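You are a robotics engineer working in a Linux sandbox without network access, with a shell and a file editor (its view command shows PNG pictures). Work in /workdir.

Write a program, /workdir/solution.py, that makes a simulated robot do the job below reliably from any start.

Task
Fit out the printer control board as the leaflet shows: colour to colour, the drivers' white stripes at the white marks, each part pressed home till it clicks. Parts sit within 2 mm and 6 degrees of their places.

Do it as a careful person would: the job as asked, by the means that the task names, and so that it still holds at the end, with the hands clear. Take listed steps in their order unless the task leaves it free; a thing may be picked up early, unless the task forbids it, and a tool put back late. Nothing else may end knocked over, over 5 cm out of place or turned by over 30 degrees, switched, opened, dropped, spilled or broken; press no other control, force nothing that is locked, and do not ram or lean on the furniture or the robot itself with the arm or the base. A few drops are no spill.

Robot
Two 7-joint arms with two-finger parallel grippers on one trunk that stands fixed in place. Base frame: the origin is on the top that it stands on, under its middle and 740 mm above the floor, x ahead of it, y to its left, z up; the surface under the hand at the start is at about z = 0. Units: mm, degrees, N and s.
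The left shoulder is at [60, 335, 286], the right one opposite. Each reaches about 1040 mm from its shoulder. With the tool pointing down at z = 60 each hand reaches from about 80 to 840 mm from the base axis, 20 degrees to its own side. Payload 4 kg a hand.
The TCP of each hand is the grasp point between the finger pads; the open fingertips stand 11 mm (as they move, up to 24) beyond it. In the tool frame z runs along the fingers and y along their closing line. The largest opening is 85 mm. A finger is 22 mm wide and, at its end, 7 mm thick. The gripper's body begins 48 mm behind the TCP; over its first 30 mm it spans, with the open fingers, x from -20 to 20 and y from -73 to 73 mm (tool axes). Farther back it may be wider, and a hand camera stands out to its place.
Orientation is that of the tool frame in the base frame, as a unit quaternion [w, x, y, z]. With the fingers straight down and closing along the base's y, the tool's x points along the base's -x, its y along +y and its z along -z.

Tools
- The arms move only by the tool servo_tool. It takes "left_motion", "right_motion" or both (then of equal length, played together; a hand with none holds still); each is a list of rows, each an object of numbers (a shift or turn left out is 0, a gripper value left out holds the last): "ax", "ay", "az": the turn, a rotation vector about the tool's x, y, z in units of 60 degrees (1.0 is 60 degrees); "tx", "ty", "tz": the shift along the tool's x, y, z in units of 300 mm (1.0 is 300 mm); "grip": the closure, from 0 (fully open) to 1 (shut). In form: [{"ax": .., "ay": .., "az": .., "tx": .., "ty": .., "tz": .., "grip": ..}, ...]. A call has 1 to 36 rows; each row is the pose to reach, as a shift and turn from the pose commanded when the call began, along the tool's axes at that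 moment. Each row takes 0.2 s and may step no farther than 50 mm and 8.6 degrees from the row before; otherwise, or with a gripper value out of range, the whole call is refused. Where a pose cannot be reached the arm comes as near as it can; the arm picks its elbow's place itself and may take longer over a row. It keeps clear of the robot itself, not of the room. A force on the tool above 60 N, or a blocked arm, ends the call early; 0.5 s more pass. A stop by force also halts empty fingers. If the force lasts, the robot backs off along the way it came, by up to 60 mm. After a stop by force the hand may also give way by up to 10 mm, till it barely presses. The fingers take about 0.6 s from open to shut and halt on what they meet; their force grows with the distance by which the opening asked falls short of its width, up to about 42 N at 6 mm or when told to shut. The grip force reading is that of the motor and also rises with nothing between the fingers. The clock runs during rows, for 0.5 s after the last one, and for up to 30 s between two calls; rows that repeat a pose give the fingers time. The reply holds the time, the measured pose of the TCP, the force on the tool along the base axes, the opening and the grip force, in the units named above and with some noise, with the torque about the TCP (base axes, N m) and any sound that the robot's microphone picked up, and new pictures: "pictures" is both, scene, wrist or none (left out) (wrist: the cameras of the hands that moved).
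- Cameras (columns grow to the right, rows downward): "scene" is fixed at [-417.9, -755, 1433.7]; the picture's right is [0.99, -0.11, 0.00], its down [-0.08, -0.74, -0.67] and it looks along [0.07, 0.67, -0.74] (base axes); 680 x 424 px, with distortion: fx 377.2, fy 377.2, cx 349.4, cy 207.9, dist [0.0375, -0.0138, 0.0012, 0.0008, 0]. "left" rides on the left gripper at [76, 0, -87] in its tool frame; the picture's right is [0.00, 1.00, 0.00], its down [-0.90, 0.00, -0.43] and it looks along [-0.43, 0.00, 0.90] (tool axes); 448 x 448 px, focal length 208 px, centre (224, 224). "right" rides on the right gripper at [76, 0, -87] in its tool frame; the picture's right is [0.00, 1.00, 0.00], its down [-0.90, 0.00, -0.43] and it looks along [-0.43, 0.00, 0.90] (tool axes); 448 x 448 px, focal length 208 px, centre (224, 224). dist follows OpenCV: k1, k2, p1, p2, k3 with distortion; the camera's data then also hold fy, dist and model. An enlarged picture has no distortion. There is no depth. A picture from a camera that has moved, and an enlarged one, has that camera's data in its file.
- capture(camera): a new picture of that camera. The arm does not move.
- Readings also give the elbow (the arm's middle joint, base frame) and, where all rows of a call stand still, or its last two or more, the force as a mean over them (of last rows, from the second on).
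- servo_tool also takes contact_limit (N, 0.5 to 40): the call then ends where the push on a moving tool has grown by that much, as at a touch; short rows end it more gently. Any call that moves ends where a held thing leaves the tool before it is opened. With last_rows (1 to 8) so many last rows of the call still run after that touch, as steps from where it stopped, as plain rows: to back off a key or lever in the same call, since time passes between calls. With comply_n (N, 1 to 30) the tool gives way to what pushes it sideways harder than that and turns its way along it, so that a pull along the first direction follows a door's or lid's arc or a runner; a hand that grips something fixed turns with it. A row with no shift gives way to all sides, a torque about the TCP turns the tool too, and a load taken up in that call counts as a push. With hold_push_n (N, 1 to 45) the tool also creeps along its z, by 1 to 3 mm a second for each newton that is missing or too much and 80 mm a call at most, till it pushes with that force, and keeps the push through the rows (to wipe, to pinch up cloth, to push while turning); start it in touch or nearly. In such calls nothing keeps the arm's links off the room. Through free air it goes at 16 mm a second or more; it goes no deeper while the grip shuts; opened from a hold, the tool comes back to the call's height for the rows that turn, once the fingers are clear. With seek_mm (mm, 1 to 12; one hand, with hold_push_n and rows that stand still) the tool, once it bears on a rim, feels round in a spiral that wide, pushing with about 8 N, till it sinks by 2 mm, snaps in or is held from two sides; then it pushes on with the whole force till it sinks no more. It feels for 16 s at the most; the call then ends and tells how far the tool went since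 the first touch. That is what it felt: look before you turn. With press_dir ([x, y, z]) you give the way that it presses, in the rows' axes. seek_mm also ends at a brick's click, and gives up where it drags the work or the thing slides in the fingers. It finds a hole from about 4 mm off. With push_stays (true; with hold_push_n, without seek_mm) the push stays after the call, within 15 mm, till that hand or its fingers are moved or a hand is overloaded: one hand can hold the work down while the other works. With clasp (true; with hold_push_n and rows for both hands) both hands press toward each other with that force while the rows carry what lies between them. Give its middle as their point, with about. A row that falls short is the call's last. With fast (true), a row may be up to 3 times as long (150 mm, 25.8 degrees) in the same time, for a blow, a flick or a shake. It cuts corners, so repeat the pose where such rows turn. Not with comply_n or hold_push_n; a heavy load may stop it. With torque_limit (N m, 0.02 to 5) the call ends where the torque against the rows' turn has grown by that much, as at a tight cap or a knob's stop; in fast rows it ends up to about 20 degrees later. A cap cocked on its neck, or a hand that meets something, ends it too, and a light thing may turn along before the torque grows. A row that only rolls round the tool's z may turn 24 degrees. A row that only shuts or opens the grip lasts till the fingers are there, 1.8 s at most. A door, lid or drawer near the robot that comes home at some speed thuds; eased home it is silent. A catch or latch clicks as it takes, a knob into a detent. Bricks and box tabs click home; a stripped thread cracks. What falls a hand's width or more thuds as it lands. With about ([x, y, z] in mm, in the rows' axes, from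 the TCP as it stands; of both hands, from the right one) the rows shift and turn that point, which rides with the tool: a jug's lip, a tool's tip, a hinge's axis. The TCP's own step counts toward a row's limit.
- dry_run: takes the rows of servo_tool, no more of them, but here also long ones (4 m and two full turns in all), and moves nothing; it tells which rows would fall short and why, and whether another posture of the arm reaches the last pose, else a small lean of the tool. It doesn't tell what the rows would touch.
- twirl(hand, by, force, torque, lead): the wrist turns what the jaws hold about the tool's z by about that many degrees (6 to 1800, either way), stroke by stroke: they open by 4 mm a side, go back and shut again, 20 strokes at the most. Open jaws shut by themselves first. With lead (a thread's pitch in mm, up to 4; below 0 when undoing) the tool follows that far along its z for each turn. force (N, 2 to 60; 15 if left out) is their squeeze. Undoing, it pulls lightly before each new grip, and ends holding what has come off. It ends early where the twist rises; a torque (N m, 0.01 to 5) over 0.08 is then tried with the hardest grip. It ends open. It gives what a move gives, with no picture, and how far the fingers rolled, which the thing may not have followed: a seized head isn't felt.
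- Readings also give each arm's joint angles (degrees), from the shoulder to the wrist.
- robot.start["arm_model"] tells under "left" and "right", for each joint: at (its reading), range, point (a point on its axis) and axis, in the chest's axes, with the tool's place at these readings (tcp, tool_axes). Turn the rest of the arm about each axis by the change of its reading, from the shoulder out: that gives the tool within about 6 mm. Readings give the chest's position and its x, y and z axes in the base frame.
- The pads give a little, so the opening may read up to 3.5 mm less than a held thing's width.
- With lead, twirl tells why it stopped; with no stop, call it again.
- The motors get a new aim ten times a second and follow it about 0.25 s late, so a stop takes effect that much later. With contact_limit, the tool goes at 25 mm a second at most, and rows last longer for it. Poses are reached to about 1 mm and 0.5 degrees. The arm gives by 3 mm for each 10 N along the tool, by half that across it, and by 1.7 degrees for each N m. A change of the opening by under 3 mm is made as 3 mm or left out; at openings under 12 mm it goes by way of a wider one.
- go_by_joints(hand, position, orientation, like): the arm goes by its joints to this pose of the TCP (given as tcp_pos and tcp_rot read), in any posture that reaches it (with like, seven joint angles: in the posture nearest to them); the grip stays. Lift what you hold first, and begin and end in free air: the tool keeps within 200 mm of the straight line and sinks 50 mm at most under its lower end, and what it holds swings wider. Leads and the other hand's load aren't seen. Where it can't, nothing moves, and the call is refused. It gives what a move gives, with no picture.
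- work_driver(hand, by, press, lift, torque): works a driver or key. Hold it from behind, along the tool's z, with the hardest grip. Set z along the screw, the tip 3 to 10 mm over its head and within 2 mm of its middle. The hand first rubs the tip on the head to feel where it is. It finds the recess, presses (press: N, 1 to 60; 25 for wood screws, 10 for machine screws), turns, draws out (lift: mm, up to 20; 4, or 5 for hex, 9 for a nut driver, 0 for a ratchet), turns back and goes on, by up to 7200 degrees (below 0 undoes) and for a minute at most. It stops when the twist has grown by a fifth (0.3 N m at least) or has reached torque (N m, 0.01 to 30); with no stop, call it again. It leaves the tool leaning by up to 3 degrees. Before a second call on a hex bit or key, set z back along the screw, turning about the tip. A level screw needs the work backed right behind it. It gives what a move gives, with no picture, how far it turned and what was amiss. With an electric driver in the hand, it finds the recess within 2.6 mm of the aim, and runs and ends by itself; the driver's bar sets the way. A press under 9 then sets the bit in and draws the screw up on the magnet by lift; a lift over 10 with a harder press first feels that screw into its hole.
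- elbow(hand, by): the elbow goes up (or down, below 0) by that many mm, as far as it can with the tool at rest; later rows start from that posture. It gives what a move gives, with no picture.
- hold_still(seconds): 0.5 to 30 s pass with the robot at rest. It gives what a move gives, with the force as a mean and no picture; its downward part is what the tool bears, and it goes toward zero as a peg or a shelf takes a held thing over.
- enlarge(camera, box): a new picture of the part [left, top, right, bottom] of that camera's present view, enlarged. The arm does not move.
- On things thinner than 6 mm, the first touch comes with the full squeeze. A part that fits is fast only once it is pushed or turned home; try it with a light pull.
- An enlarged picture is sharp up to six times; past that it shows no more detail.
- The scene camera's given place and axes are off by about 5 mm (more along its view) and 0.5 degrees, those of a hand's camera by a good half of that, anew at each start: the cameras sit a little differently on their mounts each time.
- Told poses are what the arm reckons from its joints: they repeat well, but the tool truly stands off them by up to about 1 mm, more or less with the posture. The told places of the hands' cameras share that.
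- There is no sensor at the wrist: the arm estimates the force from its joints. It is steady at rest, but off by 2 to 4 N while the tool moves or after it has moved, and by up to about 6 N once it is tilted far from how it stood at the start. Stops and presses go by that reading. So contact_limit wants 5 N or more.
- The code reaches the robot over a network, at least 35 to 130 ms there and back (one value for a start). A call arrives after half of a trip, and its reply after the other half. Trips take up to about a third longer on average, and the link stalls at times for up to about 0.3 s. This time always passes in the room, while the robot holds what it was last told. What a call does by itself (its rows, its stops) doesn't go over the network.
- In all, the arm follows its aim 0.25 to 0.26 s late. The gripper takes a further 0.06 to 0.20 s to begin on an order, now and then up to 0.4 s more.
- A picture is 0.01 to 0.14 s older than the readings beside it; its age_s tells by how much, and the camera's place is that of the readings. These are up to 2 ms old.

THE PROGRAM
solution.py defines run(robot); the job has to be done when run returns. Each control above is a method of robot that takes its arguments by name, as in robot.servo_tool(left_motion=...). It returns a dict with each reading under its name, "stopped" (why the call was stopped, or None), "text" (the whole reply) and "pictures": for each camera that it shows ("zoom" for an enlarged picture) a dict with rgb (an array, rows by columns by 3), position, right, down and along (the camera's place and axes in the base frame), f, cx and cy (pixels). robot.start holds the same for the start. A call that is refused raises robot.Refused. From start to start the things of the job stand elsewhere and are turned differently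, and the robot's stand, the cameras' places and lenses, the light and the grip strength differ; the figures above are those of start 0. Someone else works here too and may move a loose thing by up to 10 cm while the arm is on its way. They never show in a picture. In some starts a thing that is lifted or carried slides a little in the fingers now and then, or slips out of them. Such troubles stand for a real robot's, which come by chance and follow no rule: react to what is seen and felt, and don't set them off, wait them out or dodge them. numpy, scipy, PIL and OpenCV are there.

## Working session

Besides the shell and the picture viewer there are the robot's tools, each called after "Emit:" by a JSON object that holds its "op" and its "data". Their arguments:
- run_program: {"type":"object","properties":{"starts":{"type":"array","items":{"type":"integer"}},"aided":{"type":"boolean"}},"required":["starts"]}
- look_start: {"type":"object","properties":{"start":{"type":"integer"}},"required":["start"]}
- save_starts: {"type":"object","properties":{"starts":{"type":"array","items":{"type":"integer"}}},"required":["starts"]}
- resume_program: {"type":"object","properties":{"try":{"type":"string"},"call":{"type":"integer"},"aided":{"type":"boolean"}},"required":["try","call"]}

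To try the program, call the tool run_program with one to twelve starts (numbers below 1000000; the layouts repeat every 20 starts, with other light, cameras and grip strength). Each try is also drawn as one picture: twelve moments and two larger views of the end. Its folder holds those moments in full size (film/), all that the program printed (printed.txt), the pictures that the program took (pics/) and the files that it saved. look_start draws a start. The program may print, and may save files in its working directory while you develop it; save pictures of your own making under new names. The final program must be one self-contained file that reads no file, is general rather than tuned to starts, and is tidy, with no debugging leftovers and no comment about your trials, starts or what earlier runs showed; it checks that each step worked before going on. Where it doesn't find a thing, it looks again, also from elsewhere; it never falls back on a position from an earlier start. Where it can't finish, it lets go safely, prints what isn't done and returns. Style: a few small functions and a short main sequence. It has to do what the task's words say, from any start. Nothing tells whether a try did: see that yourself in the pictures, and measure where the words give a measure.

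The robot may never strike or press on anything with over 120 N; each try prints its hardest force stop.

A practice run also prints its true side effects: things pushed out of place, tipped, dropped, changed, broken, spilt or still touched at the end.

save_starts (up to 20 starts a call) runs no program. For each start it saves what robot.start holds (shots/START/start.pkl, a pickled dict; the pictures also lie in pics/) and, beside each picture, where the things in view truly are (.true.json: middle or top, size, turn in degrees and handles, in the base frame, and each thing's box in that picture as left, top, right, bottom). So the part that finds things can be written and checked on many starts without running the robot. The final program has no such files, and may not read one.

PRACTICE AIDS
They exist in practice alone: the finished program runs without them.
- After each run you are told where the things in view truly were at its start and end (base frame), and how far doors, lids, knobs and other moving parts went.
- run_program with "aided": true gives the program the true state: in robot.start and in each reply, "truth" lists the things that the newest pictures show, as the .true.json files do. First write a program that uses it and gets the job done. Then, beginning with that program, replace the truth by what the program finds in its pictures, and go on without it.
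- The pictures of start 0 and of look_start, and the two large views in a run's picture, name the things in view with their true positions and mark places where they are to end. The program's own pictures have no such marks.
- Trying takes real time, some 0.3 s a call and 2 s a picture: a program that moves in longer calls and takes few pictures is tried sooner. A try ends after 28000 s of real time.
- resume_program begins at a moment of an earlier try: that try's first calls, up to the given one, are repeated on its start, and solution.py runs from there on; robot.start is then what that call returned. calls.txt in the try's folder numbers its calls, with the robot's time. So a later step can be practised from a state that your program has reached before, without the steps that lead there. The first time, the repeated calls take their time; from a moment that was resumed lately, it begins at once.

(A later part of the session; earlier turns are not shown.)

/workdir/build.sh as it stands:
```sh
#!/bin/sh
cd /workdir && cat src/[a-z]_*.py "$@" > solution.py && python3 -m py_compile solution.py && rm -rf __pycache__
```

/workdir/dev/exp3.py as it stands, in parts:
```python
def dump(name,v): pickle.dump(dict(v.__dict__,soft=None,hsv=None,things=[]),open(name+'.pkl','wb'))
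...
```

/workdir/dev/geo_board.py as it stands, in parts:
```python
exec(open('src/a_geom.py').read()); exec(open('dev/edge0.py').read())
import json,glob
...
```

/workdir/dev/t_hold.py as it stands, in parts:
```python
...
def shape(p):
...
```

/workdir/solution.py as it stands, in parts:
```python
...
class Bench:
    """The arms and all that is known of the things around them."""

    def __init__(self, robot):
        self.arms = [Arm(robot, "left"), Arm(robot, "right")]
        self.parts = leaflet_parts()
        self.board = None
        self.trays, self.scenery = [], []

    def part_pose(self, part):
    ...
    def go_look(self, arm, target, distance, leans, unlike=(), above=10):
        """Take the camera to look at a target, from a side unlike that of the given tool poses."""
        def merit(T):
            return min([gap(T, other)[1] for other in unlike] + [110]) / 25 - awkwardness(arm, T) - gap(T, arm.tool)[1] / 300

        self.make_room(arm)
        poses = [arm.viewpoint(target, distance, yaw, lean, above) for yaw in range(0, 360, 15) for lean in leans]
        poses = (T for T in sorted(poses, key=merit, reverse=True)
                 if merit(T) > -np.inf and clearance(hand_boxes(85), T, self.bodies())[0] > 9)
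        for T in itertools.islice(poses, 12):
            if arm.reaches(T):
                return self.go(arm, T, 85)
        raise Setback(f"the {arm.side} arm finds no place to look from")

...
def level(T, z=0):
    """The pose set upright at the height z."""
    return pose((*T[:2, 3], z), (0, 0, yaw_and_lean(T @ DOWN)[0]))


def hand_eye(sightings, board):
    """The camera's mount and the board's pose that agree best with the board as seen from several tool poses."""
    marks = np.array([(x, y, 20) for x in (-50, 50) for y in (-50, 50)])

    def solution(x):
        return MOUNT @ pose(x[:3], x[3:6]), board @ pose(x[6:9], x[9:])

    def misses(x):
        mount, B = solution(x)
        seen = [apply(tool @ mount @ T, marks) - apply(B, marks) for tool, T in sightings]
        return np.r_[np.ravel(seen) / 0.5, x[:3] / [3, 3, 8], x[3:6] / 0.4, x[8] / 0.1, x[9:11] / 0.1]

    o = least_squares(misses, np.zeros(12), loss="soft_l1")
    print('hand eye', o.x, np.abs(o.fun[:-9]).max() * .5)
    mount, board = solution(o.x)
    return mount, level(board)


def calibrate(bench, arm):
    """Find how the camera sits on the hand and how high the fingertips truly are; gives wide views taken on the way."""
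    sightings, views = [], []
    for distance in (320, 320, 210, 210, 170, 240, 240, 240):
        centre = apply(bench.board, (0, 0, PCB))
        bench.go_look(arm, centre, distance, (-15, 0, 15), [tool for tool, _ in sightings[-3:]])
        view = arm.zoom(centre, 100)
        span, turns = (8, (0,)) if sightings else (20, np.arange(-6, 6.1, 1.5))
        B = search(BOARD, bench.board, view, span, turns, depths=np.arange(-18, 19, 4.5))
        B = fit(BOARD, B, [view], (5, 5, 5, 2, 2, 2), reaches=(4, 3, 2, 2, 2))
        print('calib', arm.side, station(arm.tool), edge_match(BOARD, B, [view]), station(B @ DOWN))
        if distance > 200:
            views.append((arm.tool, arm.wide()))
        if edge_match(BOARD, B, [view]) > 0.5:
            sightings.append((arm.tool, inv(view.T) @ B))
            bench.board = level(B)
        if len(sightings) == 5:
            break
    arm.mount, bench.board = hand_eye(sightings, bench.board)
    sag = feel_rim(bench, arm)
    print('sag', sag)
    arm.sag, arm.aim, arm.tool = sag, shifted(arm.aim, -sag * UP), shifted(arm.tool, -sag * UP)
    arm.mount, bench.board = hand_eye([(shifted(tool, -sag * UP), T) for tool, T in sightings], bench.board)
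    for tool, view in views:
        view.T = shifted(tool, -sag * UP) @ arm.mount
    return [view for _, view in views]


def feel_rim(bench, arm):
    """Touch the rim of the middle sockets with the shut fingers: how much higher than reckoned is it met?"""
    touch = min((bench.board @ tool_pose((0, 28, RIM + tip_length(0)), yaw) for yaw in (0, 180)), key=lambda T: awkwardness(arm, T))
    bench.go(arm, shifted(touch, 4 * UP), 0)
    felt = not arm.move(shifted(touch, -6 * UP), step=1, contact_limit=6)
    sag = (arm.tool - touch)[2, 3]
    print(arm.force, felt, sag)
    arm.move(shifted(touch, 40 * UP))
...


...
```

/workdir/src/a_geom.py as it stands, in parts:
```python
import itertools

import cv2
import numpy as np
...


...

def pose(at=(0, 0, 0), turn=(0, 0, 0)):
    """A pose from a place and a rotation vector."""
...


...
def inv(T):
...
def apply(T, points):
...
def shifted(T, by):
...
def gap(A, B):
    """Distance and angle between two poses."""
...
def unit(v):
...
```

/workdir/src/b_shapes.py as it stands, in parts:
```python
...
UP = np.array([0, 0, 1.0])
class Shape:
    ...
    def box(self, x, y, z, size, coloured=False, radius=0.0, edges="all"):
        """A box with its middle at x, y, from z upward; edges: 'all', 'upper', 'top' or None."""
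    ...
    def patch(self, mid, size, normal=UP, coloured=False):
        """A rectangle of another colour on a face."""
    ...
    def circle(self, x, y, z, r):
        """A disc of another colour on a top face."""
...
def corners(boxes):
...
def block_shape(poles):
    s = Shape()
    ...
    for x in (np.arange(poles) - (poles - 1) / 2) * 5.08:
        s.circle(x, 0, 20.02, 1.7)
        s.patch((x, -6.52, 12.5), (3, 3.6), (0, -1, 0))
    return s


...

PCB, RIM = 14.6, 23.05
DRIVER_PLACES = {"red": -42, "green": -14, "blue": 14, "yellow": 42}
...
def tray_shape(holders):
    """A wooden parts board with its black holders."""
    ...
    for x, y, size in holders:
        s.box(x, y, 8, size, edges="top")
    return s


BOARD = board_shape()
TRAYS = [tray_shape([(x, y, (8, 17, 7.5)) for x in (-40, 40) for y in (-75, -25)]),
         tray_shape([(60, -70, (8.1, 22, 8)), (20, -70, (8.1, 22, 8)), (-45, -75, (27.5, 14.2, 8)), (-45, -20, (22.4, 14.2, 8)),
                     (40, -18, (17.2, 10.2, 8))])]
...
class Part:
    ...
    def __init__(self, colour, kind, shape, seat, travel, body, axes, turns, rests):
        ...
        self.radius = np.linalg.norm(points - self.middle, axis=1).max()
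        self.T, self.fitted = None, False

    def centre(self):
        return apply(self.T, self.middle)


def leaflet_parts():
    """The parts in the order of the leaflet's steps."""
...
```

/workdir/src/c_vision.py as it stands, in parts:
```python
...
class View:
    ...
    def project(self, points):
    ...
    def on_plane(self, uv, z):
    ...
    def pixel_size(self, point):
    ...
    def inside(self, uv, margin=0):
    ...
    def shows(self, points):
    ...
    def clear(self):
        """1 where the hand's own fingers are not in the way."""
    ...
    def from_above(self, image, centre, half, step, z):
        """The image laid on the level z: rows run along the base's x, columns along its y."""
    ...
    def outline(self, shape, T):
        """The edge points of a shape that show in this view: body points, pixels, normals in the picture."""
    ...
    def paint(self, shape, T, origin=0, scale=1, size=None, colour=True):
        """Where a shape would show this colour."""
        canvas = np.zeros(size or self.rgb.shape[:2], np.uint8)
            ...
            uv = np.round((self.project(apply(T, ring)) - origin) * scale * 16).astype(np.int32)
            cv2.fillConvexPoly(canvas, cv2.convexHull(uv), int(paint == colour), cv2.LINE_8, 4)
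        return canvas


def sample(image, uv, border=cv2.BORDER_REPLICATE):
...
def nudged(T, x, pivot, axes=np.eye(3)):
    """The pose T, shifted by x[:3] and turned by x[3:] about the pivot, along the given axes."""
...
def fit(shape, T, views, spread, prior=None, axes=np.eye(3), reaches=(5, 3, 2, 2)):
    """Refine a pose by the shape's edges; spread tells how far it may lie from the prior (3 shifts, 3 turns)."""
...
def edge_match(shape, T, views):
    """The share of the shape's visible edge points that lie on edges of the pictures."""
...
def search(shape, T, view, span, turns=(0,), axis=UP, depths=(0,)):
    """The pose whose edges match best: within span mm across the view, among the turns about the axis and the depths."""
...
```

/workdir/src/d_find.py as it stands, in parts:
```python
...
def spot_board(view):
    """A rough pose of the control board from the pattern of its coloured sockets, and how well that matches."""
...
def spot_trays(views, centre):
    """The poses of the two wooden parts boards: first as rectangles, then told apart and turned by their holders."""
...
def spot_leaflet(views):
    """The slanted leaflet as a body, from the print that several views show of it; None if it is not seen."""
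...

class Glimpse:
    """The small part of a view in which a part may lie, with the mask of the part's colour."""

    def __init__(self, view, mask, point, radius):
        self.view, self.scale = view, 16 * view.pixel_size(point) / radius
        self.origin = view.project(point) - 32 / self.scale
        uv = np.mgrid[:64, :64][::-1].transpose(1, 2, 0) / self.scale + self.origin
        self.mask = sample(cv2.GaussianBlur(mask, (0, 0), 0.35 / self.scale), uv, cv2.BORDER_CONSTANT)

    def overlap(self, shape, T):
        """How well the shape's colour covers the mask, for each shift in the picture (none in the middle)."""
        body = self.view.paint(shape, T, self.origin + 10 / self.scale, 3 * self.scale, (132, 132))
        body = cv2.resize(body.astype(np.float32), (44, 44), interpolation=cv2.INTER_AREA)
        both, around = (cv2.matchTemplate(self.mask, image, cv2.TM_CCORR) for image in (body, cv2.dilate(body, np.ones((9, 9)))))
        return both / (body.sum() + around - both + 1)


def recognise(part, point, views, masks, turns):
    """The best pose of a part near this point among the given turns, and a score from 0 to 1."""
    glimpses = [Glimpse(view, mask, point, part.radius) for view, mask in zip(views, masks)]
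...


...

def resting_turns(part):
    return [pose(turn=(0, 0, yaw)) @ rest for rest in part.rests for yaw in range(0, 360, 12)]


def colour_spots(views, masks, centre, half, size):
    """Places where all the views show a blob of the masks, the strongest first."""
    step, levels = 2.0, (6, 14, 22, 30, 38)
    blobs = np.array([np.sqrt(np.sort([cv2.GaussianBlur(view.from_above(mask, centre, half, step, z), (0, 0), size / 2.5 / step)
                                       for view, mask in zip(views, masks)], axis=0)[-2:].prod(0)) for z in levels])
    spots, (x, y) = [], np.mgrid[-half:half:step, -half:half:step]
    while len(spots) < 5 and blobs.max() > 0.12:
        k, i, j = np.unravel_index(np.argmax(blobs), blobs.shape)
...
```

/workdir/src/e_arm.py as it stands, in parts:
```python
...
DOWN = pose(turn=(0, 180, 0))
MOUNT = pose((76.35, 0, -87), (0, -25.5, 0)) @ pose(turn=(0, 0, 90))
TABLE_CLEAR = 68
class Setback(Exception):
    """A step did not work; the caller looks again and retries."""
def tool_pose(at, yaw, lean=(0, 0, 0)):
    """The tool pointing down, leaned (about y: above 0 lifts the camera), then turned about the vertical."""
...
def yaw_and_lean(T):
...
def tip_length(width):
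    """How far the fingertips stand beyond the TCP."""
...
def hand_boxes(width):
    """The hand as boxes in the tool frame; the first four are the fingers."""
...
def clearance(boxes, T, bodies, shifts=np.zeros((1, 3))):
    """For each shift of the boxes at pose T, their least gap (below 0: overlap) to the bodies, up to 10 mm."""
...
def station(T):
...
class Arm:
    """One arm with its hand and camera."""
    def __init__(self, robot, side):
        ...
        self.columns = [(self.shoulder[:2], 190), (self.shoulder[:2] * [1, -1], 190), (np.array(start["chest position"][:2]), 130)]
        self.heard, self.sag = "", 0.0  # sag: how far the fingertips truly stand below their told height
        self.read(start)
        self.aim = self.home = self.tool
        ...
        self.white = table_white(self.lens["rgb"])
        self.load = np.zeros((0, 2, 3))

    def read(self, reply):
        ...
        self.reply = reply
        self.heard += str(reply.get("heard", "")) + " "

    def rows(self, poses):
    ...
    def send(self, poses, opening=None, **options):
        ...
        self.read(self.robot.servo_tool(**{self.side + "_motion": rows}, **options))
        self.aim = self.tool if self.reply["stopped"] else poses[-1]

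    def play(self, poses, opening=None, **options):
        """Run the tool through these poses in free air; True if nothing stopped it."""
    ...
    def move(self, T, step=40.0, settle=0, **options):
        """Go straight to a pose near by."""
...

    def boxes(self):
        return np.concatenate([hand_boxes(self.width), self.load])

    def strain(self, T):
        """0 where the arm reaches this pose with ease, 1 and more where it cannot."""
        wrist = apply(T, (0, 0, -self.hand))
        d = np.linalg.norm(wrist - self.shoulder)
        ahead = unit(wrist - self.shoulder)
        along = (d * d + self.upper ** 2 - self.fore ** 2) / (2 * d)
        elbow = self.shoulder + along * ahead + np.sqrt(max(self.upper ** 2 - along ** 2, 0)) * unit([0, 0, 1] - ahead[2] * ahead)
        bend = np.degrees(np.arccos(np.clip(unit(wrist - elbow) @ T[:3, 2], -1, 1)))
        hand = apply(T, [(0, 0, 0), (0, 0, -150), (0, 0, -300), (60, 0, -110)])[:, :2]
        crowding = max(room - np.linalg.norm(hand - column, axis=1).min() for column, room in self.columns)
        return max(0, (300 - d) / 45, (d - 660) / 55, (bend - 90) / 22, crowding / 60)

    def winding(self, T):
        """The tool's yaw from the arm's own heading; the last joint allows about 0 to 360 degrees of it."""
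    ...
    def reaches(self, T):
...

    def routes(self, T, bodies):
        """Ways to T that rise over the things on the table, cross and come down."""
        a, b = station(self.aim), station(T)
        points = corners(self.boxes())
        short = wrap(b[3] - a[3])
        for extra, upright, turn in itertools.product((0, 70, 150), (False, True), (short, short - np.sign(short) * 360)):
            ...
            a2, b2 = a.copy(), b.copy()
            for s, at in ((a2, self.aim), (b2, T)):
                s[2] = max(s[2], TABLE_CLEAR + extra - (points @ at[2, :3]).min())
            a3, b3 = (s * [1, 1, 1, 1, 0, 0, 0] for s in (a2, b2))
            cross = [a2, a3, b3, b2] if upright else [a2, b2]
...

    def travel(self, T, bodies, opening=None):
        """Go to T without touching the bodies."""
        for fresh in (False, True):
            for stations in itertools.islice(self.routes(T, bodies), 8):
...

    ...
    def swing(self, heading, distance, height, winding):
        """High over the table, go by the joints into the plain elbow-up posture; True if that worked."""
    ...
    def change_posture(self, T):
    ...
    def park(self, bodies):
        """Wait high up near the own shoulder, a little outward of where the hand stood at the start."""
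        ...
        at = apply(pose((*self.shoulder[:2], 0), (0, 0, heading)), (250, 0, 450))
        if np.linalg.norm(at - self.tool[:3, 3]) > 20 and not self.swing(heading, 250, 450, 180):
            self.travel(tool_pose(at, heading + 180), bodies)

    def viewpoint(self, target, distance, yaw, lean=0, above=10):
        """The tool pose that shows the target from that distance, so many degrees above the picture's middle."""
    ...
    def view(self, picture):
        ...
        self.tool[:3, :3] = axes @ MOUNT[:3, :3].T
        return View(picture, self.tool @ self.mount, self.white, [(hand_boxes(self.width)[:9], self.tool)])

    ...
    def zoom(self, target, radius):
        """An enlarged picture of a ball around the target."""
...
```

View /workdir/dev/m.png

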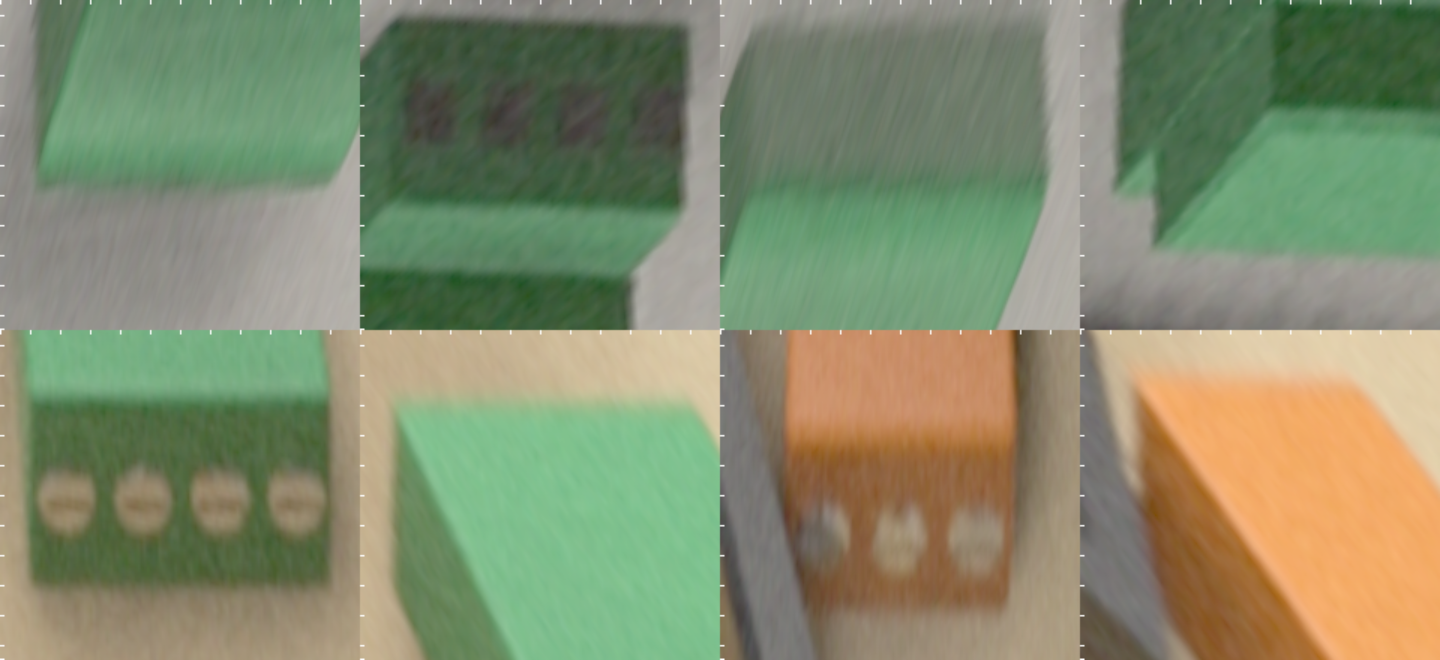

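```bash
cd /workdir && python3 - <<'E'
def sub(p,*pairs):
    s=open(p).read()
    for a,b in pairs:
        assert a in s,(p,a)
        s=s.replace(a,b)
    open(p,'w').write(s)
def cut(p,a,b,new):
    s=open(p).read(); i=s.index(a); j=s.index(b,i) if b else len(s); open(p,'w').write(s[:i]+new+s[j:])
sub('src/b_shapes.py',('s.circle(x, 0, 20.02, 1.7)','s.circle(x, 0, 20.2, 1.9)'),('s.patch((x, -6.52, 12.5), (3, 3.6), (0, -1, 0))','s.patch((x, -6.7, 14), (3.2, 4), (0, -1, 0))'),
 ('s.box(x, y, 8, size, edges="top")','s.box(x, y, 8, (*size, HOLDER - 8), edges="top")'),('PCB, RIM = 14.6, 23.05','PCB, RIM, HOLDER = 14.6, 23.05, 16.5'),
 ('        self.T, self.fitted = None, False\n\n    def centre(self):\n        return apply(self.T, self.middle)\n',
  '''        self.top = points[:, 2].max()
        self.T, self.last_seen = None, None  # its pose while it lies loose; where to look for it first
        self.inserted = self.clicked = self.jammed = self.done = False
        self.failed_grasps = []

    def centre(self):
        return apply(self.T, self.middle)

    def lose(self, near):
        self.T, self.last_seen, self.inserted, self.done = None, np.r_[near[:2], 12], False, False
'''))
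cut('src/b_shapes.py','TRAYS = ','SIDES = ','''TRAYS = [tray_shape([(x, y, (8, 17)) for x in (-40, 40) for y in (-75, -25)]),
         tray_shape([(60, -70, (8.1, 22)), (20, -70, (8.1, 22)), (-45, -75, (27.5, 14.2)), (-45, -20, (22.4, 14.2)), (40, -18, (17.2, 10.2))])]
''')
sub('src/c_vision.py',('"""Where a shape would show this colour."""','"""Where a shape would show this colour (True: a part\'s own; "any": any at all)."""'),('int(paint == colour)','int(colour in ("any", paint))'))
cut('src/d_find.py','class Glimpse','def recognise','''class Glimpse:
    """The small piece of a view in which a part may lie; the mask holds its colour, and which pixels count."""

    def __init__(self, view, mask, point, radius):
        self.view, self.scale = view, 16 * view.pixel_size(point) / radius
        self.origin = view.project(point) - 32 / self.scale
        uv = np.mgrid[:64, :64][::-1].transpose(1, 2, 0) / self.scale + self.origin
        self.colour, self.counts = cv2.split(sample(cv2.GaussianBlur(mask, (0, 0), 0.35 / self.scale), uv, cv2.BORDER_CONSTANT))

    def overlap(self, shape, T):
        """How well the shape's colour covers that of the picture, for each shift (none at 10, 10)."""
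        body = self.view.paint(shape, T, self.origin + 9.67 / self.scale, 3 * self.scale, (132, 132))
        body = cv2.resize(body.astype(np.float32), (44, 44), interpolation=cv2.INTER_AREA)
        both, around, painted = (cv2.matchTemplate(image, pattern, cv2.TM_CCORR) for image, pattern in (
            (self.colour, body), (self.colour, cv2.dilate(body, np.ones((9, 9)))), (self.counts, body)))
        return both / (np.maximum(painted, 0.3 * body.sum()) + around - both + 1)


''')
sub('src/d_find.py',('''view.from_above(mask, centre, half, step, z), (0, 0), size / 2.5 / step)
                                       for view, mask in zip(views, masks)], axis=0)[-2:].prod(0)) for z in levels])''',
'''view.from_above(mask[..., 0], centre, half, step, z), (0, 0), size / 3 / step)
                                       for view, mask in zip(views, masks)], axis=0)[-2:].prod(0)) for z in levels])'''),
 ('blobs.max() > 0.12','blobs.max() > 0.09'),
 ('''def resting_turns(part):
    return [pose(turn=(0, 0, yaw)) @ rest for rest in part.rests for yaw in range(0, 360, 12)]
''','''def resting_turns(part):
    return [pose(turn=(0, 0, yaw)) @ rest for rest in part.rests for yaw in range(0, 360, 12)]


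def any_turns(part):
    turns = Rotation.random(2000 // len(part.turns), random_state=0).as_rotvec(degrees=True)
    return resting_turns(part) + [pose(turn=turn) for turn in turns]
'''))

# ---- arm
p='src/e_arm.py'
sub(p,('''        self.heard, self.sag = "", 0.0  # sag: how far the fingertips truly stand below their told height
''','''        self.sag = 0.0  # how far the fingertips truly stand below their told height
        self.grasp = self.held = None  # what the hand holds, and its pose in the tool's frame
        self.parked = False
'''),('        self.load = np.zeros((0, 2, 3))\n',''),
('''        self.heard += str(reply.get("heard", "")) + " "
''','''        for sound in re.findall(r"snap|\\bpop", str(reply.get("heard", ""))):
            if self.working_on:
                self.working_on.clicked = sound == "snap"
'''),('        self.parked = False\n','        self.working_on, self.parked = None, False\n'),
('''    def boxes(self):
        return np.concatenate([hand_boxes(self.width), self.load])
''','''    def boxes(self):
        """The hand and what it holds."""
        if not self.grasp:
            return hand_boxes(self.width)
        points = apply(self.held, corners(self.grasp.part.shape.boxes))
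        return np.concatenate([hand_boxes(self.grasp.width), [[points.min(0), points.max(0)]]])

    def highest_elbow(self, T):
        wrist = apply(T, (0, 0, -self.hand))
        d, ahead = np.linalg.norm(wrist - self.shoulder), unit(wrist - self.shoulder)
        along = (d * d + self.upper ** 2 - self.fore ** 2) / (2 * d)
        return self.shoulder + along * ahead + np.sqrt(max(self.upper ** 2 - along ** 2, 0)) * unit(UP - ahead[2] * ahead)
'''),('''        ahead = unit(wrist - self.shoulder)
        along = (d * d + self.upper ** 2 - self.fore ** 2) / (2 * d)
        elbow = self.shoulder + along * ahead + np.sqrt(max(self.upper ** 2 - along ** 2, 0)) * unit([0, 0, 1] - ahead[2] * ahead)
        bend = np.degrees(np.arccos(np.clip(unit(wrist - elbow) @ T[:3, 2], -1, 1)))
''','''        bend = np.degrees(np.arccos(np.clip(unit(wrist - self.highest_elbow(T)) @ T[:3, 2], -1, 1)))
'''),('''        """Go to T without touching the bodies."""
''','''        """Go to T without touching the bodies, from a posture with the elbow well up."""
        if self.parked or self.elbow[2] < self.highest_elbow(self.tool)[2] - 110:
            self.change_posture(T)
'''),('''        self.aim = self.tool
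        return not self.reply["stopped"]
''','''        self.aim, self.parked = self.tool, False
        return not self.reply["stopped"]
'''),('''        if np.linalg.norm(at - self.tool[:3, 3]) > 20 and not self.swing(heading, 250, 450, 180):
            self.travel(tool_pose(at, heading + 180), bodies)
''','''        if np.linalg.norm(at - self.tool[:3, 3]) > 20 and not self.swing(heading, 250, 450, 180):
            self.travel(tool_pose(at, heading + 180), bodies)
        self.parked = True
'''),('[(hand_boxes(self.width)[:9], self.tool)])','[(self.boxes()[:9], self.tool)])'),
('''    def routes(self, T, bodies):
''','''    def over(self, T, extra=0):
        """The pose T, raised till the hand and its load are higher than all on the trays and the board."""
        return shifted(T, max(0, TABLE_CLEAR + extra - apply(T, corners(self.boxes()))[:, 2].min()) * UP)

    def routes(self, T, bodies):
'''),('''        points = corners(self.boxes())
        short =''','        short ='),('''            for s, at in ((a2, self.aim), (b2, T)):
                s[2] = max(s[2], TABLE_CLEAR + extra - (points @ at[2, :3]).min())
''','''            a2[2], b2[2] = self.over(self.aim, extra)[2, 3], self.over(T, extra)[2, 3]
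'''))
sub('src/a_geom.py',('import itertools\n','import itertools\nimport re\n'))
E
cat > src/f_grasp.py <<'E'


# ---------------------------------------------------------------- choosing a grasp

class Grasp:
    """How an arm holds a part (G: the tool in the part's frame) from a start pose to a goal pose."""

    def __init__(self, arm, part, R, axis, start, goal):
        self.arm, self.part, self.G, self.axis, self.start, self.goal = arm, part, R, axis, start, goal
        self.width = np.ptp(part.body[:, axis])
        self.opening, self.touch = self.width + 10, False
        tools = [T @ shifted(R, part.body.mean(0)) @ pose((0, 0, -20)) for T in (start, goal)]
        self.cost = sum(awkwardness(arm, T) for T in tools) + 0.3 * camera_slant(tools[1]) ** 2
        self.cost += 0.4 * (axis != part.axes[0]) + 0.2 * arm.parked
        self.cost += sum(other.arm is arm and gap(other.start @ other.G, start @ R)[1] < 25 for other in part.failed_grasps)

    def settle(self, bodies, spare):
        """Choose where the pads lie on the part, so that they hold much of it and touch nothing else.

        At the goal, the fingers may have to let go up to spare mm early."""
        low, high = self.part.body
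        face = np.stack(np.meshgrid(*(np.linspace(a, b, 1 if i == self.axis else 25)[None if i == self.axis else 1::2]
                                      for i, (a, b) in enumerate(zip(low, high)))), -1).reshape(-1, 3)
        face[:, self.axis] = 0
        x, _, z = ((face - self.part.body.mean(0)) @ self.G[:3, :3]).T
        pad_end, area = tip_length(self.width) - 1.5, np.prod(np.delete(high - low, self.axis))
        u, v = np.mgrid[-14:14.1:1, pad_end - z.min() - 15:pad_end - z.min():0.4].reshape(2, -1)
        held = area * (np.clip(11 - np.abs(x + u[:, None]), 0, 1) * np.clip(pad_end + 0.3 - z - v[:, None], 0, 1)).mean(1)
        spots = self.part.body.mean(0) - np.c_[u, 0 * u, v] @ self.G[:3, :3].T

        def gaps(T, margin):
            return clearance(hand_sweep(self.width, self.width + 2 * margin), T @ self.G, bodies, spots @ T[:3, :3].T)

        options = []
        at_goal, near_goal = gaps(self.goal, 2.5), gaps(shifted(self.goal, spare * UP), 2.5)
        for margin, price in ((5, 0), (2, 0.15)):
            at_start = gaps(self.start, margin)
            worth = np.sqrt(np.minimum(held / min(area, 120), 1)) - 0.012 * np.abs(u) - price + 0.15 * (at_goal > 0.4)
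            worth += 0.04 * (np.minimum(at_start, 2.5) + np.minimum(near_goal, 2.5))
            worth[(at_start < 0.2) | (near_goal < 0.2) | (held < min(8, area / 3))] = -np.inf
            k = np.argmax(worth)
            options.append((worth[k], k, margin, at_start[k]))
        worth, k, margin, room = max(options)
        self.G, self.opening, self.touch = shifted(self.G, spots[k]), self.width + 2 * margin, room < 1
        self.cost += 3 * (1.35 - worth)
        self.held = held[k]


def hand_sweep(width, opening):
    """The room that the hand takes between two openings, with a margin round all but the fingers."""
    a, b = hand_boxes(width), hand_boxes(opening)
    boxes = np.stack([np.minimum(a[:, 0], b[:, 0]), np.maximum(a[:, 1], b[:, 1])], 1)
    boxes[4:] += [[-3], [3]]
    return boxes


def camera_slant(T):
    """How far from straight down (in radians) the hand's camera looks at the fingertips."""
    return np.arccos(np.clip(-unit(T[:3, :3] @ ((0, 0, 22) - MOUNT[:3, 3]))[2], -1, 1))


def awkwardness(arm, T):
    lean, strain = np.degrees(np.arccos(np.clip(-T[2, 2], -1, 1))), arm.strain(T)
    if lean > 63 or strain > 1:
        return np.inf
    return (lean / 50) ** 2 + 1.5 * strain + 0.5 * max(0, abs(arm.winding(T) - 180) - 140) / 40


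def grasp_options(arms, part, start, goals):
    """All ways to face the part with a hand that suit both its start and a goal, the easiest first."""
    options = []
    for axis, angle, flip in itertools.product(part.axes, range(0, 360, 5), (0, 180)):
        R = pose(turn=np.eye(3)[axis] * angle) @ tool_pose((0, 0, 0), flip + 90 * (axis == 0))
        for goal in goals:
            if max((start @ R)[2, 2], (goal @ R)[2, 2]) < -0.45:
                options += [Grasp(arm, part, R, axis, start, goal) for arm in arms]
    return sorted((g for g in options if g.cost < np.inf), key=lambda g: g.cost)


def best_grasp(options, bodies, spare, limit=np.inf):
    """The cheapest grasp that costs less than the limit, or None."""
    best = None
    for grasp in options:
        if grasp.cost >= limit:
            break
        grasp.settle(bodies, spare)
        if grasp.cost < limit:
            best, limit = grasp, grasp.cost
    return best
E
cat > src/g_bench.py <<'E'


# ---------------------------------------------------------------- what stands on the bench

TABLE = (np.array([[(-1500, -1500, -40), (1500, 1500, 0.0)]]), np.eye(4))


class Bench:
    """The arms and all that is known of the things around them."""

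    def __init__(self, robot):
        self.arms = [Arm(robot, "left"), Arm(robot, "right")]
        self.parts = leaflet_parts()
        self.board = None
        self.trays, self.scenery, self.looked = [], [], []

    def part_pose(self, part):
        for arm in self.arms:
            if arm.grasp and arm.grasp.part is part:
                return arm.tool @ arm.held
        return self.board @ part.seat if part.inserted else part.T

    def missing(self):
        return [part for part in self.parts if self.part_pose(part) is None]

    def seats(self, part):
        return [self.board @ part.seat @ turn for turn in part.turns]

    def bodies(self, without=None):
        things = [(part.shape.boxes, self.part_pose(part)) for part in self.parts if part is not without]
        things += [(BOARD.boxes, self.board)] + [(shape.boxes, T) for shape, T in self.trays]
        return [TABLE] + self.scenery + [(boxes, T) for boxes, T in things if T is not None]

    def make_room(self, arm):
        self.arms[arm is self.arms[0]].park(self.bodies())

    def go(self, arm, T, opening=None):
        self.make_room(arm)
        arm.travel(T, self.bodies(arm.grasp and arm.grasp.part), None if arm.grasp else opening)

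    def go_look(self, arm, target, distance, leans, unlike=(), above=10):
        """Take the camera to look at a target, from a side unlike that of the given tool poses."""
        def merit(T):
            return min([gap(T, other)[1] for other in unlike] + [110]) / 25 - awkwardness(arm, T) - gap(T, arm.tool)[1] / 300

        self.make_room(arm)
        poses = [arm.viewpoint(target, distance, yaw, lean, above) for yaw in range(0, 360, 15) for lean in leans]
        poses = (T for T in sorted(poses, key=merit, reverse=True)
                 if merit(T) > -np.inf and clearance(hand_boxes(85), T, self.bodies())[0] > 9)
        for T in itertools.islice(poses, 12):
            if arm.reaches(T):
                return self.go(arm, T, 85)
        raise Setback(f"the {arm.side} arm finds no place to look from")

    def nearer_arm(self, point):
        return min(self.arms, key=lambda arm: abs(np.linalg.norm((point - arm.shoulder)[:2]) - 380))

    def blocked(self, view, without=None):
        """The view, knowing what stands in the way of a part (or, with none, of the board)."""
        skipped = [TABLE[0]] + [BOARD.boxes] * (without is None)
        bodies = [body for body in self.bodies(without) if not any(body[0] is boxes for boxes in skipped)]
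        view.blockers = view.blockers[:1] + bodies
        return view

    def mask(self, view, part):
        """Two layers: the part's colour, and the pixels that count since no other known thing explains them."""
        known = view.paint(BOARD, self.board, colour=part.colour)
        for other in self.parts:
            T = self.part_pose(other)
            if other is not part and T is not None and view.pixel_size(T[:3, 3]) * view.f > other.radius:
                known |= view.paint(other.shape, T, colour="any")
        counts = view.clear() * (1 - cv2.dilate(known, np.ones((5, 5))))
        return np.dstack([view.mask(part.colour) * counts, counts]).astype(np.float32)

    def likeness(self, part, T, view):
        return likeness(part, T, [view], [self.mask(view, part)])


def level(T, z=0):
    """The pose set upright at the height z."""
    return pose((*T[:2, 3], z), (0, 0, yaw_and_lean(T @ DOWN)[0]))


def look_for_board(bench, arm, places, rough=False):
    """Find the board afresh: from where the hand is, else from high over these places."""
    for place in [None] + places:
        if place is not None:
            bench.go_look(arm, place, 400, (0, -15), [arm.tool])
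        score, B = spot_board(arm.wide())
        if score > 0.25:
            bench.board = B
            if rough or sight_board(bench, arm, 20, np.arange(-6, 6.1, 1.5), (0,))[1] > 0.45:
                return
    raise Setback("the control board is not to be seen")


def sight_board(bench, arm, span, turns, depths):
    """Measure the whole board in one picture; gives its pose in the camera's frame and how well it matched."""
    view = bench.blocked(arm.zoom(apply(bench.board, (0, 0, PCB)), 100))
    B = search(BOARD, bench.board, view, span, turns, depths=depths)
    B = fit(BOARD, B, [view], (5, 5, 5, 2, 2, 2), reaches=(4, 3, 2, 2, 2))
    match = edge_match(BOARD, B, [view])
    if match > 0.45:
        bench.board = level(B)
    return inv(view.T) @ B, match


def track_board(bench, view, span):
    """Correct the board's pose by what this view shows of it; True if it matches."""
    B = fit(BOARD, search(BOARD, bench.board, bench.blocked(view), span), [view], (2, 2, 0.7, 0.05, 0.05, 0.5), level(bench.board))
    found = edge_match(BOARD, B, [view]) > 0.3
    if found:
        bench.board = B
    return found


def hand_eye(sightings, board):
    """The camera's mount and the board's pose that agree best with the board as seen from several tool poses."""
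    marks = np.array([(x, y, 20) for x in (-50, 50) for y in (-50, 50)])

    def solution(x):
        return MOUNT @ pose(x[:3], x[3:6]), board @ pose(x[6:9], x[9:])

    def misses(x):
        mount, B = solution(x)
        seen = [apply(tool @ mount @ T, marks) - apply(B, marks) for tool, T in sightings]
        return np.r_[np.ravel(seen) / 0.5, x[:3] / [3, 3, 8], x[3:6] / 0.4, x[8] / 0.1, x[9:11] / 0.1]

    mount, board = solution(least_squares(misses, np.zeros(12), loss="soft_l1").x)
    return mount, level(board)


def calibrate(bench, arm):
    """Find how the camera sits on the hand and how high the fingertips truly are; gives wide views taken on the way."""
    sightings, views, misses = [], [], 0
    while len(sightings) < 5:
        centre, distance = apply(bench.board, (0, 0, PCB)), (320, 320, 210, 210, 170)[len(sightings)]
        bench.go_look(arm, centre, distance, (-15, 0, 15), bench.looked[-3:])
        bench.looked.append(arm.tool)
        span, turns = (8, (0,)) if sightings else (20, np.arange(-6, 6.1, 1.5))
        seen, match = sight_board(bench, arm, span, turns, np.arange(-18, 19, 4.5))
        if match > 0.45:
            sightings.append((arm.tool, seen))
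            views += [(arm.tool, arm.wide())] if distance > 200 else []
        elif misses < 6:
            look_for_board(bench, arm, [centre], rough=True)
            sightings, misses = [], misses + 1
        else:
            raise Setback("the control board cannot be measured")
    arm.mount, bench.board = hand_eye(sightings, bench.board)
    sag = feel_rim(bench, arm)
    arm.sag, arm.aim, arm.tool = arm.sag + sag, shifted(arm.aim, -sag * UP), shifted(arm.tool, -sag * UP)
    arm.mount, bench.board = hand_eye([(shifted(tool, -sag * UP), T) for tool, T in sightings], bench.board)
    for tool, view in views:
        view.T = shifted(tool, -sag * UP) @ arm.mount
    return [view for _, view in views]


def feel_rim(bench, arm):
    """Touch the rim of the middle sockets with the shut fingers: how much higher than reckoned is it met?"""
    def touch():
        return min((bench.board @ tool_pose((0, 28, RIM + tip_length(0)), yaw) for yaw in (0, 180)), key=lambda T: awkwardness(arm, T))

    bench.go(arm, shifted(touch(), 45 * UP), 0)
    board, there = bench.board, track_board(bench, arm.zoom(apply(bench.board, (0, 0, PCB)), 70), 3)
    bench.board = board
    if not there:
        raise Setback("the control board has moved")
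    arm.move(shifted(touch(), 4 * UP), step=5, contact_limit=8)
    felt = not arm.move(shifted(touch(), -6 * UP), step=1, contact_limit=6)
    sag = (arm.tool - touch())[2, 3]
    arm.move(shifted(touch(), 45 * UP))
    return sag if felt and abs(sag) < 2.5 else 0.0


def survey(bench):
    """Find the board, calibrate both hands on it, and find the leaflet and the trays."""
    first = [arm.view(arm.lens) for arm in bench.arms]
    score, bench.board = max((spot_board(view) for view in first), key=lambda found: found[0])
    if score < 0.3:
        between_hands = sum(arm.home[:3, 3] for arm in bench.arms) * [0.4, 0.4, 0]
        bench.board = None
        look_for_board(bench, bench.nearer_arm(between_hands), [between_hands + (0, y, 0) for y in (0, 0, 150, -150)], rough=True)
    views = [view for arm in bench.arms for view in persist(bench, 4, calibrate, arm)]
    for arm, view in zip(bench.arms, first):
        view.T = view.T @ inv(MOUNT) @ arm.mount
    for _ in range(4):
        leaflet, bench.trays = spot_leaflet(first + views), spot_trays(first + views, bench.board[:3, 3])
        if leaflet and len(bench.trays) == 2:
            break
        arm = bench.nearer_arm(bench.board[:3, 3])
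        bench.go_look(arm, bench.board[:3, 3], 450, (-15, 0, 15), [arm.tool])
        views.append(arm.wide())
    bench.scenery = [leaflet] if leaflet else []
    for _, T in bench.trays:
        persist(bench, 3, look_around, apply(T, (0, 0, 12)))


def look_around(bench, centre, reach=190):
    """Look at a place from two sides, closely at all unexplained colour, and name the parts that lie there."""
    arm, stations = bench.nearer_arm(centre), []
    for _ in range(2):
        bench.go_look(arm, centre, 270, (-20,), bench.looked[-2:], above=16)
        bench.looked.append(arm.tool)
        wide = arm.wide()
        forget_moved(bench, wide, centre, reach)
        stations.append([wide] + close_ups(bench, arm, wide, centre, reach))
    for turns, enough in ((resting_turns, 0.6), (any_turns, 0.5)):
        identify(bench, stations, centre, reach, turns, enough)


def forget_moved(bench, view, centre, reach):
    for part in bench.parts:
        if part.T is not None and np.linalg.norm(part.centre() - centre) < reach and bench.blocked(view, part).shows(
                apply(part.T, part.body)).all():
            if Glimpse(view, bench.mask(view, part), part.centre(), part.radius).overlap(part.shape, part.T)[8:13, 8:13].max() < 0.2:
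                part.lose(part.centre())


def close_ups(bench, arm, wide, centre, reach):
    zooms = []
    wide.blockers = wide.blockers[:1] + bench.scenery
    for part in {part.colour: part for part in bench.missing()}.values():
        radius = max(24, 1.3 * part.radius)
        blurred = cv2.GaussianBlur(bench.mask(wide, part)[..., 0], (0, 0), radius / 6 / wide.pixel_size(centre))
        points = wide.on_plane(cv2.connectedComponentsWithStats((blurred > 0.13).astype(np.uint8))[3][1:], 14)
        for point in points[wide.shows(points) & (np.linalg.norm(points - centre, axis=1) < reach)][:8]:
            if not any(frames(zoom, point, radius) and zoom.pixel_size(point) < radius / 70 for zoom in zooms):
                zooms.append(arm.zoom(point, radius))
    return zooms


def frames(view, point, radius):
    return view.inside(view.project(point), radius / view.pixel_size(point))


def identify(bench, stations, centre, reach, turns, enough):
    """Try each missing part at each spot of its colour; the best matches win."""
    wides, found = [views[0] for views in stations], []
    for part in bench.missing():
        for spot in colour_spots(wides, [bench.mask(view, part) for view in wides], centre, reach, part.radius):
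            views = [bench.blocked(min(views, key=lambda v: v.pixel_size(spot) + 10 * (not frames(v, spot, part.radius))), part)
                     for views in stations]
            for view in views:
                view.blockers = view.blockers[:1]
            found.append((*recognise(part, spot, views, [bench.mask(view, part) for view in views], turns(part)), part, views))
    for score, T, part, views in sorted(found, key=lambda f: -f[0]):
        if score > enough and part.T is None and all(
                np.linalg.norm(apply(T, part.middle) - other.centre()) > 9 for other in bench.parts if other.T is not None):
            part.T = laid_down(bench, part, T, views)


def laid_down(bench, part, T, views):
    """The pose set square on its face and on the level that carries it, where it is near to that."""
    centre, face = apply(T, part.middle), np.round(T[2, :3])
    if np.abs(face).sum() != 1 or face @ T[2, :3] < np.cos(np.radians(6)):
        return T
    T = nudged(T, np.r_[0, 0, 0, np.degrees(np.cross(T[:3, :3] @ face, UP))], centre)
    holders = [apply(B, box.mean(0)) for shape, B in bench.trays if shape is TRAYS[1] for box in shape.boxes[1:]]
    in_holder = any(np.linalg.norm((holder - centre)[:2]) < 3 for holder in holders)
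    drop = np.array([HOLDER - part.travel] if in_holder else [0, 8, PCB]) - apply(T, corners(part.shape.boxes))[:, 2].min()
    if np.abs(drop).min() > 2.5:
        return T
    return fit(part.shape, shifted(T, min(drop, key=abs) * UP), views, (2, 2, 0.02, 0.02, 0.02, 3))


def find_part(bench, part):
    """Look where the part was last, then at the trays and the board, then round about."""
    places = [] if part.last_seen is None else [part.last_seen]
    places += [apply(T, (0, 0, 12)) for T in [T for _, T in bench.trays] + [bench.board]]
    around = [places[0] + (x, y, 0) for x, y in ((0, 200), (0, -200), (-100, 0))]
    for place in places[:1] + places + around:
        try:
            look_around(bench, place)
        except Setback:
            continue
        if part.T is not None:
            return
    raise Setback(f"the {part.name} is not to be seen")
E
cat > src/h_work.py <<'E'


def persist(bench, tries, step, *arguments):
    """Run a step, again after each setback."""
    for left in reversed(range(tries)):
        try:
            return step(bench, *arguments)
        except Setback:
            if not left:
                raise
E
cat > dev/dbg.py <<'E'


import json, pickle, time, builtins
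np.set_printoptions(precision=2,suppress=True,linewidth=170)
_log=open('log.txt','w')
def log(*a): builtins.print(*a,file=_log,flush=True)
_n=[0]
def save(name,v,*things):
    _n[0]+=1; name=f'{_n[0]:03d}_'+name.replace(' ','_')
    pickle.dump(dict(v.__dict__,soft=None,hsv=None,things=[T for s,T in things]),open(name+'.pkl','wb'))
    im=cv2.resize(np.ascontiguousarray(v.rgb[:,:,::-1]),None,fx=2,fy=2,interpolation=cv2.INTER_CUBIC)
    for (s,T),c in zip(things,[(255,0,255),(0,255,255),(255,255,0)]*9):
        for u in v.outline(s,T)[1]: cv2.circle(im,tuple(np.round((u*2+.5)*16).astype(int)),18,c,-1,cv2.LINE_AA,4)
    cv2.imwrite(name+'.jpg',im); return name
_play=Arm.play
def play(self,poses,opening=None,**o):
    ok=_play(self,poses,opening,**o)
    if not ok and not o: log('PLAY FAILED',self.side,station(poses[-1]),station(self.tool),self.joints,self.reply['text'][-400:].replace('\n',' | '))
    return ok
Arm.play=play
_sw=Arm.swing
def sw(self,*a):
    j=self.joints; ok=_sw(self,*a); log('  swing',self.side,np.array(a).round(),ok,j.round()); return ok
Arm.swing=sw
_rd=Arm.read; ELB={}; LAST={}
def rd(self,reply):
    _rd(self,reply); ELB.setdefault(self.side,[]).append(np.r_[self.elbow,self.joints,self.tool[:3,3]]); LAST['t']=reply['t']
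    if reply.get('heard'): log('    HEARD',reply['heard'],'t',reply['t'])
Arm.read=rd
def elbows():
    for k,v in ELB.items(): log('elbow',k,np.min(v,0)[:10].round(),np.max(v,0)[:10].round())
def _sb(self,*a): Exception.__init__(self,*a); log('SETBACK',*a,'t',LAST['t'])
Setback.__init__=_sb
def state(bench): return dict(board=bench.board,trays=[(TRAYS.index(s),T) for s,T in bench.trays],scenery=bench.scenery,parts={p.name:p.T for p in bench.parts},mounts=[a.mount for a in bench.arms])
_id=identify
def identify(bench,stations,centre,reach,turns,enough):
    miss=bench.missing(); t=time.time()
    if turns is resting_turns:
        _n[0]+=1; pickle.dump(dict(state(bench),centre=centre,stations=[[dict(v.__dict__,soft=None,hsv=None) for v in s] for s in stations]),open(f'{_n[0]:03d}_look.pkl','wb'))
    _id(bench,stations,centre,reach,turns,enough)
    log('identify',turns.__name__,centre.round(),[len(s) for s in stations],'%.0fs'%(time.time()-t))
    for p in miss:
        if p.T is not None: log('    found',p.name,p.centre().round(1),'up',p.T[2,:3],'yaw %.0f'%np.degrees(np.arctan2(p.T[1,0],p.T[0,0])))
_rec=recognise
def recognise(part,point,*a):
    r=_rec(part,point,*a)
    if r[0]>.45: log('      try',part.name,point.round(),'%.2f'%r[0])
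    return r
_fr=feel_rim
def feel_rim(b,a): s=_fr(b,a); log('sag',a.side,'%.2f'%s,(inv(MOUNT)@a.mount)[:3,3]); return s
_sib=sight_board
def sight_board(b,a,*k): r=_sib(b,a,*k); log('  sight',a.side,'%.2f'%r[1],station(b.board@DOWN)[:4]); return r
E
cat > dev/exp4.py <<'E'

def run(robot):
    bench=Bench(robot); survey(bench); print('missing',[p.name for p in bench.missing()],len(bench.trays),len(bench.scenery)); elbows()
    pickle.dump(state(bench),open('state.pkl','wb'))
E
./build.sh dev/dbg.py dev/exp4.py
```

```text
(no output)
```

Emit:
{"op": "run_program", "data": {"starts": [20,21]}}

```text
start 20: the program ran to its end; ended at 184 s after 133 calls; force stops 0; side effects: none; picture: runs/015_start20/film.png
truly, at the start (base frame, mm): printer control board middle [289.0, -72.0, 25.0], turned -89.0 degrees; red heat sink middle [326.0, 234.0, 14.0], turned 29.0 degrees; green heat sink middle [340.0, 107.0, 14.0], turned 40.0 degrees; blue heat sink middle [403.0, 154.0, 14.0], turned -173.0 degrees; yellow heat sink middle [388.0, 122.0, 14.0], turned -89.0 degrees; red fuse middle [275.0, -304.0, 11.0], turned -28.0 degrees; blue fuse middle [236.0, -335.0, 11.0], turned -109.0 degrees; green terminal block middle [270.0, -229.0, 15.0], turned -47.0 degrees; orange terminal block middle [303.0, -211.0, 15.0], turned 80.0 degrees; radio module middle [305.0, -363.0, 15.0], turned -108.0 degrees; fan bridge middle [368.0, -295.0, 14.0], turned -90.0 degrees; control board leaflet middle [593.0, -57.0, 133.0], turned -93.0 degrees; fuse parts board middle [308.0, -295.0, 8.0], turned -90.0 degrees; driver parts board middle [309.0, 160.0, 8.0], turned -89.0 degrees
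truly, at the end (base frame, mm): printer control board middle [289.0, -72.0, 25.0], turned -89.0 degrees; red stepper driver middle [233.0, 198.0, 13.0], turned -89.0 degrees; green stepper driver middle [235.0, 118.0, 13.0], turned -89.0 degrees; blue stepper driver middle [283.0, 199.0, 13.0], turned -89.0 degrees; yellow stepper driver middle [285.0, 119.0, 13.0], turned -89.0 degrees; red heat sink middle [326.0, 234.0, 14.0], turned 29.0 degrees; green heat sink middle [340.0, 107.0, 14.0], turned 40.0 degrees; blue heat sink middle [403.0, 154.0, 14.0], turned -173.0 degrees; yellow heat sink middle [388.0, 122.0, 14.0], turned -89.0 degrees; red fuse middle [275.0, -304.0, 11.0], turned -28.0 degrees; blue fuse middle [236.0, -335.0, 11.0], turned -109.0 degrees; green terminal block middle [270.0, -229.0, 15.0], turned -47.0 degrees; orange terminal block middle [303.0, -211.0, 15.0], turned 80.0 degrees; radio module middle [305.0, -363.0, 15.0], turned -108.0 degrees; fan bridge middle [368.0, -295.0, 14.0], turned -90.0 degrees; fuse parts board middle [308.0, -295.0, 8.0], turned -90.0 degrees
missing ['green driver'] 2 1

start 21: the program ran to its end; ended at 157 s after 126 calls; force stops 0; side effects: none; picture: runs/015_start21/film.png
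truly, at the start (base frame, mm): printer control board middle [302.0, -173.0, 25.0], turned -85.0 degrees; red heat sink middle [375.0, 126.0, 14.0], turned 162.0 degrees; green heat sink middle [320.0, 62.0, 14.0], turned -153.0 degrees; blue heat sink middle [395.0, 55.0, 14.0], turned -164.0 degrees; yellow heat sink middle [353.0, 76.0, 14.0], turned -82.0 degrees; red fuse middle [200.0, -393.0, 11.0], turned -179.0 degrees; blue fuse middle [238.0, -455.0, 19.0], turned -90.0 degrees; green terminal block middle [201.0, -319.0, 15.0], turned -35.0 degrees; orange terminal block middle [254.0, -314.0, 15.0], turned -107.0 degrees; radio module middle [290.0, -435.0, 17.0], turned -90.0 degrees; fan bridge middle [368.0, -395.0, 14.0], turned -90.0 degrees; control board leaflet middle [553.0, -125.0, 133.0], turned -86.0 degrees; fuse parts board middle [308.0, -395.0, 8.0], turned -90.0 degrees; driver parts board middle [308.0, 55.0, 8.0], turned -90.0 degrees
truly, at the end (base frame, mm): printer control board middle [302.0, -173.0, 25.0], turned -85.0 degrees; red stepper driver middle [233.0, 95.0, 13.0], turned -90.0 degrees; green stepper driver middle [233.0, 15.0, 13.0], turned -90.0 degrees; blue stepper driver middle [283.0, 95.0, 13.0], turned -90.0 degrees; yellow stepper driver middle [283.0, 15.0, 13.0], turned -90.0 degrees; red heat sink middle [375.0, 126.0, 14.0], turned 162.0 degrees; green heat sink middle [320.0, 62.0, 14.0], turned -153.0 degrees; blue heat sink middle [395.0, 55.0, 14.0], turned -164.0 degrees; yellow heat sink middle [353.0, 76.0, 14.0], turned -82.0 degrees; red fuse middle [200.0, -393.0, 11.0], turned -179.0 degrees; blue fuse middle [238.0, -455.0, 19.0], turned -90.0 degrees; green terminal block middle [201.0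, -319.0, 15.0], turned -35.0 degrees; orange terminal block middle [254.0, -314.0, 15.0], turned -107.0 degrees; radio module middle [290.0, -435.0, 17.0], turned -90.0 degrees; fan bridge middle [368.0, -395.0, 14.0], turned -90.0 degrees; fuse parts board middle [308.0, -395.0, 8.0], turned -90.0 degrees
missing [] 2 1
```

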